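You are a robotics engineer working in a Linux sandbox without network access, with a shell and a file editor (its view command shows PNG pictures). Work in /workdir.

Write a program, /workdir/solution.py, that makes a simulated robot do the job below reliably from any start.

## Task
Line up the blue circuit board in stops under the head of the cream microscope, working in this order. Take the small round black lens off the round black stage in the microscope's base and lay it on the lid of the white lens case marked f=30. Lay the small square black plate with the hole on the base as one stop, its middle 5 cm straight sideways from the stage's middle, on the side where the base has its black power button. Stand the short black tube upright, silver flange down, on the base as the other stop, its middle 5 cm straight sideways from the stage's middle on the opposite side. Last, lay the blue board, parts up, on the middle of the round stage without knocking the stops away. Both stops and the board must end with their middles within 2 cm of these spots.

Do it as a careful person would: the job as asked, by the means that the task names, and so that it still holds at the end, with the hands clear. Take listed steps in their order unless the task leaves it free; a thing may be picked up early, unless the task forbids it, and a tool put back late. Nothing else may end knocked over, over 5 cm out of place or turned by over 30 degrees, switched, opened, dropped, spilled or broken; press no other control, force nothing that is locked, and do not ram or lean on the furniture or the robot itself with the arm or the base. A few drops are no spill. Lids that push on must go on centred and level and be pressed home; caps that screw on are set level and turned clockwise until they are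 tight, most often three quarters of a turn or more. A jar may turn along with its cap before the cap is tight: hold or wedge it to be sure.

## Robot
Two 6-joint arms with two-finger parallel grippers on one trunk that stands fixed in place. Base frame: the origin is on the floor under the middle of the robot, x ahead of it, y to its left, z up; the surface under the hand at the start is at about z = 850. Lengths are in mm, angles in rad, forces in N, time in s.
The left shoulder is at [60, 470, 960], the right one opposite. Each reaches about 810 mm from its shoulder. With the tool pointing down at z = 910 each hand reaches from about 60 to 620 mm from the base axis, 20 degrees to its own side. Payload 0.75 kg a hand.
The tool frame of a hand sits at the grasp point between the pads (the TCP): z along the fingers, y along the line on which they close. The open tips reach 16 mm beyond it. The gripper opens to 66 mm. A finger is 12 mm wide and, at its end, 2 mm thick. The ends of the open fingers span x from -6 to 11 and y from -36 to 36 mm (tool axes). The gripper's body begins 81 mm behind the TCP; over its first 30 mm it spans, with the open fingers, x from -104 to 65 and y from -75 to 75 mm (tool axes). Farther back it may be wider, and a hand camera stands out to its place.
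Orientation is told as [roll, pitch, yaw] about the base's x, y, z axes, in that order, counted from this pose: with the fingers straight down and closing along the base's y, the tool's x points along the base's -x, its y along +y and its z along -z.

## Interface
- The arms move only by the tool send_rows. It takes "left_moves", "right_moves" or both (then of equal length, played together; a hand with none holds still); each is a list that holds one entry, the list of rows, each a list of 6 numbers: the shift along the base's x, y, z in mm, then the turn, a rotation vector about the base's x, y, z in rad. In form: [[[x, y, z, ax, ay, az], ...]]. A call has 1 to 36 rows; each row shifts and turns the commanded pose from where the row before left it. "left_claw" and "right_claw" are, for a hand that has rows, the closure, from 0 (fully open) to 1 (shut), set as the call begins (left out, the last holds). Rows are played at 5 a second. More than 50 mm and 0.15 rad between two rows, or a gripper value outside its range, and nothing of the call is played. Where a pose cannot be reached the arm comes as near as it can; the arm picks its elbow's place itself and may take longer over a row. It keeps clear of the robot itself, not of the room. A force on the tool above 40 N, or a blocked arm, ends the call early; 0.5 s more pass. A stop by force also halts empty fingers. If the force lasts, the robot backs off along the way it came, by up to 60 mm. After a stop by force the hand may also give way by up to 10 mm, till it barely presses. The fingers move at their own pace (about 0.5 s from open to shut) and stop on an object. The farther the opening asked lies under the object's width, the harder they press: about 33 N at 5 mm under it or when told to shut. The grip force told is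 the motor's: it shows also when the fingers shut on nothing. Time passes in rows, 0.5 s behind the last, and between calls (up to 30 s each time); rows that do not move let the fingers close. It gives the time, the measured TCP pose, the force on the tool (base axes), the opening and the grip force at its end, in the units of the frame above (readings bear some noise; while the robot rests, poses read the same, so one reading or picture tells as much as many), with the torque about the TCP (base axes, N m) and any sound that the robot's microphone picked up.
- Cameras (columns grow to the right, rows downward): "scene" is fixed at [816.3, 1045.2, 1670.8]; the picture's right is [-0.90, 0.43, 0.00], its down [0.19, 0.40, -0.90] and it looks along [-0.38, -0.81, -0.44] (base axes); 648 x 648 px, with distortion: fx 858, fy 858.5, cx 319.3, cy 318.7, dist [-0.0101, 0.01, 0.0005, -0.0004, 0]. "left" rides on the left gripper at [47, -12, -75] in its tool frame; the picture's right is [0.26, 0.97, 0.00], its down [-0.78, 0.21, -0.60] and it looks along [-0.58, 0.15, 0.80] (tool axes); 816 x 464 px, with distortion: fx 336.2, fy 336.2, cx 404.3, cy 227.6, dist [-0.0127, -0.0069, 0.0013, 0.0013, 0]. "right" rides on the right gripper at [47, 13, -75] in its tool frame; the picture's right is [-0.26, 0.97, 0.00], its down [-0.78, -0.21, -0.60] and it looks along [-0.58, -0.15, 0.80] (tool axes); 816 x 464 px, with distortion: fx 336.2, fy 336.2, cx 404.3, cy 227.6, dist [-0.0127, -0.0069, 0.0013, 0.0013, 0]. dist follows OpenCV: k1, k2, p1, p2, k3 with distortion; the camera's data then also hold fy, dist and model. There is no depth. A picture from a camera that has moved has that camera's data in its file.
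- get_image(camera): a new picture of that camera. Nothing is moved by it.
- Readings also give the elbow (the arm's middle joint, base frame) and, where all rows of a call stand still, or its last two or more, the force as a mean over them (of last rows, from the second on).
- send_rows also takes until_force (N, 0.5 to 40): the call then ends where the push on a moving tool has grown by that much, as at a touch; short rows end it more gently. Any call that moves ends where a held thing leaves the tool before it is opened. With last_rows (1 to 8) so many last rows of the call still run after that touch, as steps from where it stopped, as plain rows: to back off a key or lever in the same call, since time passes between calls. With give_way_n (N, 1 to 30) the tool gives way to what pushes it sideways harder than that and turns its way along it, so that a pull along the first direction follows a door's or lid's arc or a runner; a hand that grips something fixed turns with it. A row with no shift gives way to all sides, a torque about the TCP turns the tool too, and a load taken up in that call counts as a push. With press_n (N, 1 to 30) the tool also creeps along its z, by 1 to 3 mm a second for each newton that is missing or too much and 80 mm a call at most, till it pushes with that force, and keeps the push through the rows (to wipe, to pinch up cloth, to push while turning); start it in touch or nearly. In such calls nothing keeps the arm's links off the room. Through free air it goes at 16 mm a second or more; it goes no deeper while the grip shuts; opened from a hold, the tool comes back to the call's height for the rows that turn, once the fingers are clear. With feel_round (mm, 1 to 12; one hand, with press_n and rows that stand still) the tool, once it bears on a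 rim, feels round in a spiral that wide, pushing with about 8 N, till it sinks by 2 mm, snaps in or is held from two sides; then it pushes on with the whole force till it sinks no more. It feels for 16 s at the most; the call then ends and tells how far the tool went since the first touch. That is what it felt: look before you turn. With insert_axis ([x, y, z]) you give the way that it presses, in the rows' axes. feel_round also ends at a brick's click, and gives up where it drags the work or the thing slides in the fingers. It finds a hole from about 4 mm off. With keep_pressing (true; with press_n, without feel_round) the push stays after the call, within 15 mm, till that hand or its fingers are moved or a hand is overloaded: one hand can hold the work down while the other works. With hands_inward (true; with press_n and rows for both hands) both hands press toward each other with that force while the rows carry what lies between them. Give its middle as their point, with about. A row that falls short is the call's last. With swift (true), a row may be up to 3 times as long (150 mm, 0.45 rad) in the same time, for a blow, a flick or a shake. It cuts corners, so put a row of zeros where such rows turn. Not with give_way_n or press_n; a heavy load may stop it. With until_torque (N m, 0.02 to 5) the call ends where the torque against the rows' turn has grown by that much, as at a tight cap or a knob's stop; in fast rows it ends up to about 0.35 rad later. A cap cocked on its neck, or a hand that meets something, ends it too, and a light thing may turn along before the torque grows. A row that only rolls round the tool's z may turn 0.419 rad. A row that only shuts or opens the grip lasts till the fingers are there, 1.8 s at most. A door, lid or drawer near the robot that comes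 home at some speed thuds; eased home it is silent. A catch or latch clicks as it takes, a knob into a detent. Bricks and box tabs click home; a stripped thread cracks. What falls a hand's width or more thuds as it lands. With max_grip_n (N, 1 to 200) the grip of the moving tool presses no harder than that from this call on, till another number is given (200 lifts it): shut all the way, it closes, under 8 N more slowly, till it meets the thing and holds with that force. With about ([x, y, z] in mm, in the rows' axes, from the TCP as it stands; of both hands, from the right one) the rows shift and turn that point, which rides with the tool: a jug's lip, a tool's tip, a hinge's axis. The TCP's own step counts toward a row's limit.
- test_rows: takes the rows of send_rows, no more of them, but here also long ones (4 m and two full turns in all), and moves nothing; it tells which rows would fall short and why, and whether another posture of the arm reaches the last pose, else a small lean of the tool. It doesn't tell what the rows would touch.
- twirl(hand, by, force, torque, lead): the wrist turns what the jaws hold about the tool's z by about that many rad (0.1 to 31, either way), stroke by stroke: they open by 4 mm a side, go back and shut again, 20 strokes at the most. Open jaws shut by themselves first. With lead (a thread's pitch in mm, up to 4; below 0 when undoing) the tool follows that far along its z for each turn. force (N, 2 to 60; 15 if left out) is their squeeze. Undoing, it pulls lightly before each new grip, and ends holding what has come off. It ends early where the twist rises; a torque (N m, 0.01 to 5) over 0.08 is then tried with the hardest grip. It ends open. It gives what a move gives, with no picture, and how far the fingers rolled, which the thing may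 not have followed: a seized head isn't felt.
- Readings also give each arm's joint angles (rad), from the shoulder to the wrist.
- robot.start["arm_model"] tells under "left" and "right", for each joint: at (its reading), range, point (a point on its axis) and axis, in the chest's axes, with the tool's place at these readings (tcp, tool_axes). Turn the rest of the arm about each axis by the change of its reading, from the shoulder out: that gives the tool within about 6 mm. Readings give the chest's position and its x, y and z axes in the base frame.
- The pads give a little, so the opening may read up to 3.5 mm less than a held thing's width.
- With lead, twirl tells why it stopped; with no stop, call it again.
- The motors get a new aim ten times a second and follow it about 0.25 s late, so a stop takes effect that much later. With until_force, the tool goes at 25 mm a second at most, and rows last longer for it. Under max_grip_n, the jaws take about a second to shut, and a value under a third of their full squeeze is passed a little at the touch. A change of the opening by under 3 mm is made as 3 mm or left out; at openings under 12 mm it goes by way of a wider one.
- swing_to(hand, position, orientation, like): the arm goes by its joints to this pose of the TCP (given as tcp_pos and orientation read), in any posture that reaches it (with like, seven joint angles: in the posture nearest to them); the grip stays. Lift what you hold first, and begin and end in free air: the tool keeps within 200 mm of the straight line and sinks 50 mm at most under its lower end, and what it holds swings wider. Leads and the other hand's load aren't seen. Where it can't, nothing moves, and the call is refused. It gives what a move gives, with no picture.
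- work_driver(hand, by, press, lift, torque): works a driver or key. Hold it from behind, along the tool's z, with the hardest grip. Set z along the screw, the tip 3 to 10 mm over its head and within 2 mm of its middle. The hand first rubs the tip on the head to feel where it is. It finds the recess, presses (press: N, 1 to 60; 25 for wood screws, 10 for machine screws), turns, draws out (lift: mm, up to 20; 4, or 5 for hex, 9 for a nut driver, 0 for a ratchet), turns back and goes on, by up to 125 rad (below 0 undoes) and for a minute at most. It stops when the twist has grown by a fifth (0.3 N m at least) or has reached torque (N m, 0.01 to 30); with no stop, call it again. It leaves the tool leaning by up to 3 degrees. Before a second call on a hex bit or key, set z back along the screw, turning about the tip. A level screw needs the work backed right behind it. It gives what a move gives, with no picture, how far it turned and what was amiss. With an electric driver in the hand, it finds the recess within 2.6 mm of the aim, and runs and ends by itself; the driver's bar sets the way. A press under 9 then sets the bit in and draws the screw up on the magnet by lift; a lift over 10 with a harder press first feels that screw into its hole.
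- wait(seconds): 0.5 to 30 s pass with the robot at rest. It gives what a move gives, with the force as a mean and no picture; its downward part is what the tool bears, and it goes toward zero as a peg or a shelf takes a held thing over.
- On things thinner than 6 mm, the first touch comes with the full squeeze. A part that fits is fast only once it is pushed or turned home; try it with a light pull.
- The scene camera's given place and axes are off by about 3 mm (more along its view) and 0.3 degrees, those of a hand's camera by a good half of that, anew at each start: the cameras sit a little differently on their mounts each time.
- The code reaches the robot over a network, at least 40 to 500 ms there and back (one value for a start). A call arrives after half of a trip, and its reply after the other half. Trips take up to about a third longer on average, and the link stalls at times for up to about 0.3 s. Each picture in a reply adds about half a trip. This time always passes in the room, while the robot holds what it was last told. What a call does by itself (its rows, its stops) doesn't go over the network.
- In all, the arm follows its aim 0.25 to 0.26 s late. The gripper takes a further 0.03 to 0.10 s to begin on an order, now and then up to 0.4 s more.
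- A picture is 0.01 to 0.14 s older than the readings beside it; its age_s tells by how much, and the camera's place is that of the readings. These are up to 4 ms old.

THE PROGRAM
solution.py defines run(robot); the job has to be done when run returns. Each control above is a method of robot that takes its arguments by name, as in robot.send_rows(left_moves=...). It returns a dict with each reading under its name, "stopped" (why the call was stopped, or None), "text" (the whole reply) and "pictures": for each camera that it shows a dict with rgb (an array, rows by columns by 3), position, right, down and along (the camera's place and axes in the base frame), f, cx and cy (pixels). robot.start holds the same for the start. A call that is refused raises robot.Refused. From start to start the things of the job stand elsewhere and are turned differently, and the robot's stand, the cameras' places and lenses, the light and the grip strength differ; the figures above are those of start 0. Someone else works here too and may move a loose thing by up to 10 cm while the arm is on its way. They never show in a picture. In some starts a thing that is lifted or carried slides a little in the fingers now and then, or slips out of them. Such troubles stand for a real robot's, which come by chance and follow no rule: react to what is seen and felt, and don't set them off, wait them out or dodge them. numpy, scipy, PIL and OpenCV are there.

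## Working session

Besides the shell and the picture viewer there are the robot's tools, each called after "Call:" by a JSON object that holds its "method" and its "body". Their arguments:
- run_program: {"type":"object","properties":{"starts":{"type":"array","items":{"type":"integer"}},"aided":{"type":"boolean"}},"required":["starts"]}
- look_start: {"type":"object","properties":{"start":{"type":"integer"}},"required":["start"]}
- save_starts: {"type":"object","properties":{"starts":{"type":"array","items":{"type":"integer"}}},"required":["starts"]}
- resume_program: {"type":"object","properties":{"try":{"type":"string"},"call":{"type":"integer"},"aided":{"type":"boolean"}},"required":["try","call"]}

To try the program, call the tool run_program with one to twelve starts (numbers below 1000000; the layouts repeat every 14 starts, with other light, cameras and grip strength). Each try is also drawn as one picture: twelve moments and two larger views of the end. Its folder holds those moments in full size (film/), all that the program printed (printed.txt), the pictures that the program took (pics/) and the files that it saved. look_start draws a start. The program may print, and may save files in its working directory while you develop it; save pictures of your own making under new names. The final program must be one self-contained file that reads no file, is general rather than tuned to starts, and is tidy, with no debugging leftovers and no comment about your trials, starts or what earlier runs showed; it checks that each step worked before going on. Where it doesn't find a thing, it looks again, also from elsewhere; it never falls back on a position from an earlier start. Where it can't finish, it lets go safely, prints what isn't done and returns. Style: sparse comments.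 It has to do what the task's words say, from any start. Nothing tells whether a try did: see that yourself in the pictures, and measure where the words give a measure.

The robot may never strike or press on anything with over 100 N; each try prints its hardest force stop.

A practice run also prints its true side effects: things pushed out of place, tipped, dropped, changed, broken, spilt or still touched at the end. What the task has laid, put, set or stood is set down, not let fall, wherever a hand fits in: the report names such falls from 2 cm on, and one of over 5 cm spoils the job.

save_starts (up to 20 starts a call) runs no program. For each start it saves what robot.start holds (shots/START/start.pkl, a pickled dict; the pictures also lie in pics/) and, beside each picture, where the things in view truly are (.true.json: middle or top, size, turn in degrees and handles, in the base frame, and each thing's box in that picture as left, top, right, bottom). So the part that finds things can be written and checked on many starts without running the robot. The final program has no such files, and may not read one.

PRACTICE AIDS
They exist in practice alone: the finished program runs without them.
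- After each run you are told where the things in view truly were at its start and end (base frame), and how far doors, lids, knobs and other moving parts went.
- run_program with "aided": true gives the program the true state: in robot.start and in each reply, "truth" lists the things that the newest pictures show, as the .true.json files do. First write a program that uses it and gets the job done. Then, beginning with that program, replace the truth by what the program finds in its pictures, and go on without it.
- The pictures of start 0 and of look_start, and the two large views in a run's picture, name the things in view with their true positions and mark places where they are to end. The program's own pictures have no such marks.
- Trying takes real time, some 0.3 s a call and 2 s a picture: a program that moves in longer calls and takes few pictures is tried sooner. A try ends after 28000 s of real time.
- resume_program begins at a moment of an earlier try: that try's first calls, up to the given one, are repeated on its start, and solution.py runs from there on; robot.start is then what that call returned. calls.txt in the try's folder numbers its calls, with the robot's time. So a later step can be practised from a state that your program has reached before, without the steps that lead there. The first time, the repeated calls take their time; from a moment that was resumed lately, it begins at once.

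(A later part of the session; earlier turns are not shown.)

View /tmp/slip202.png

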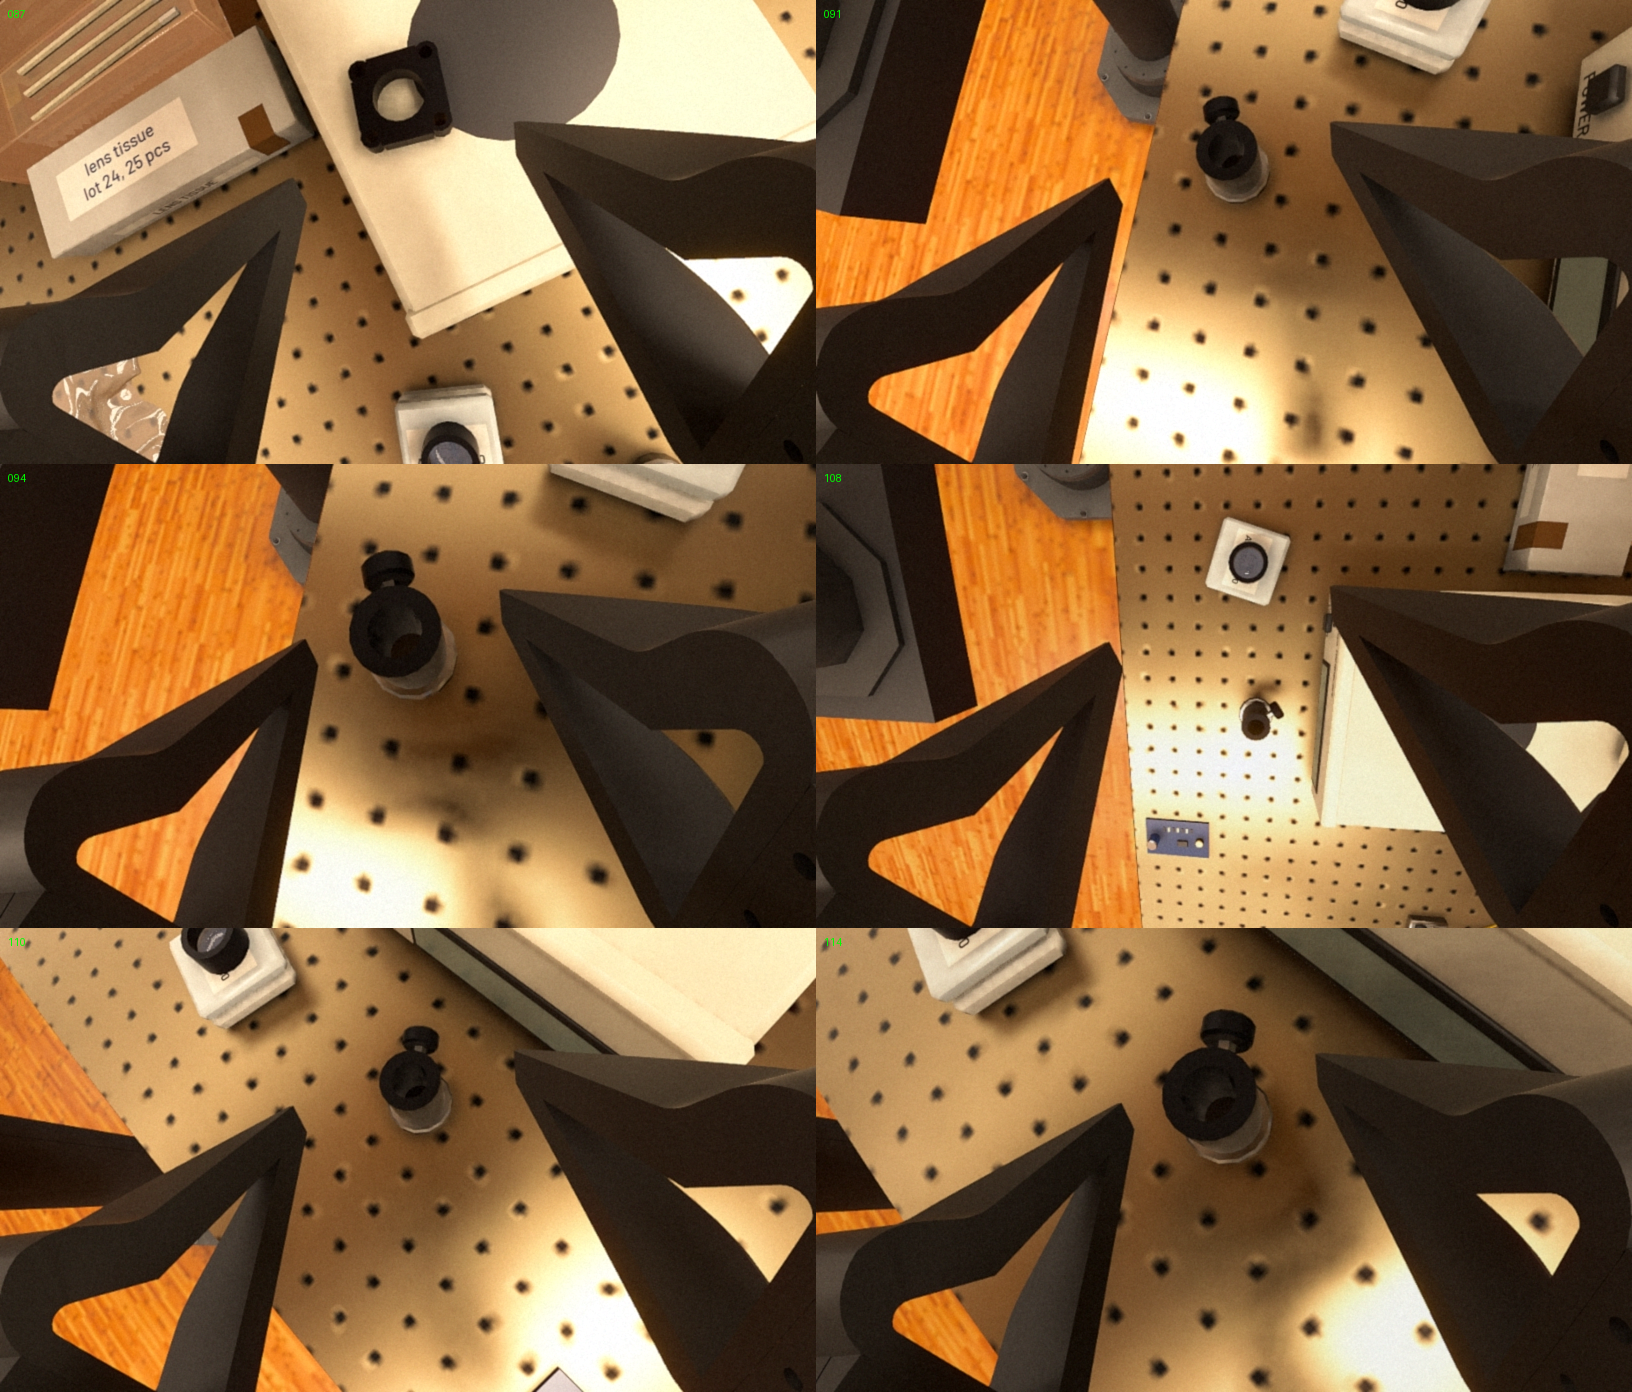

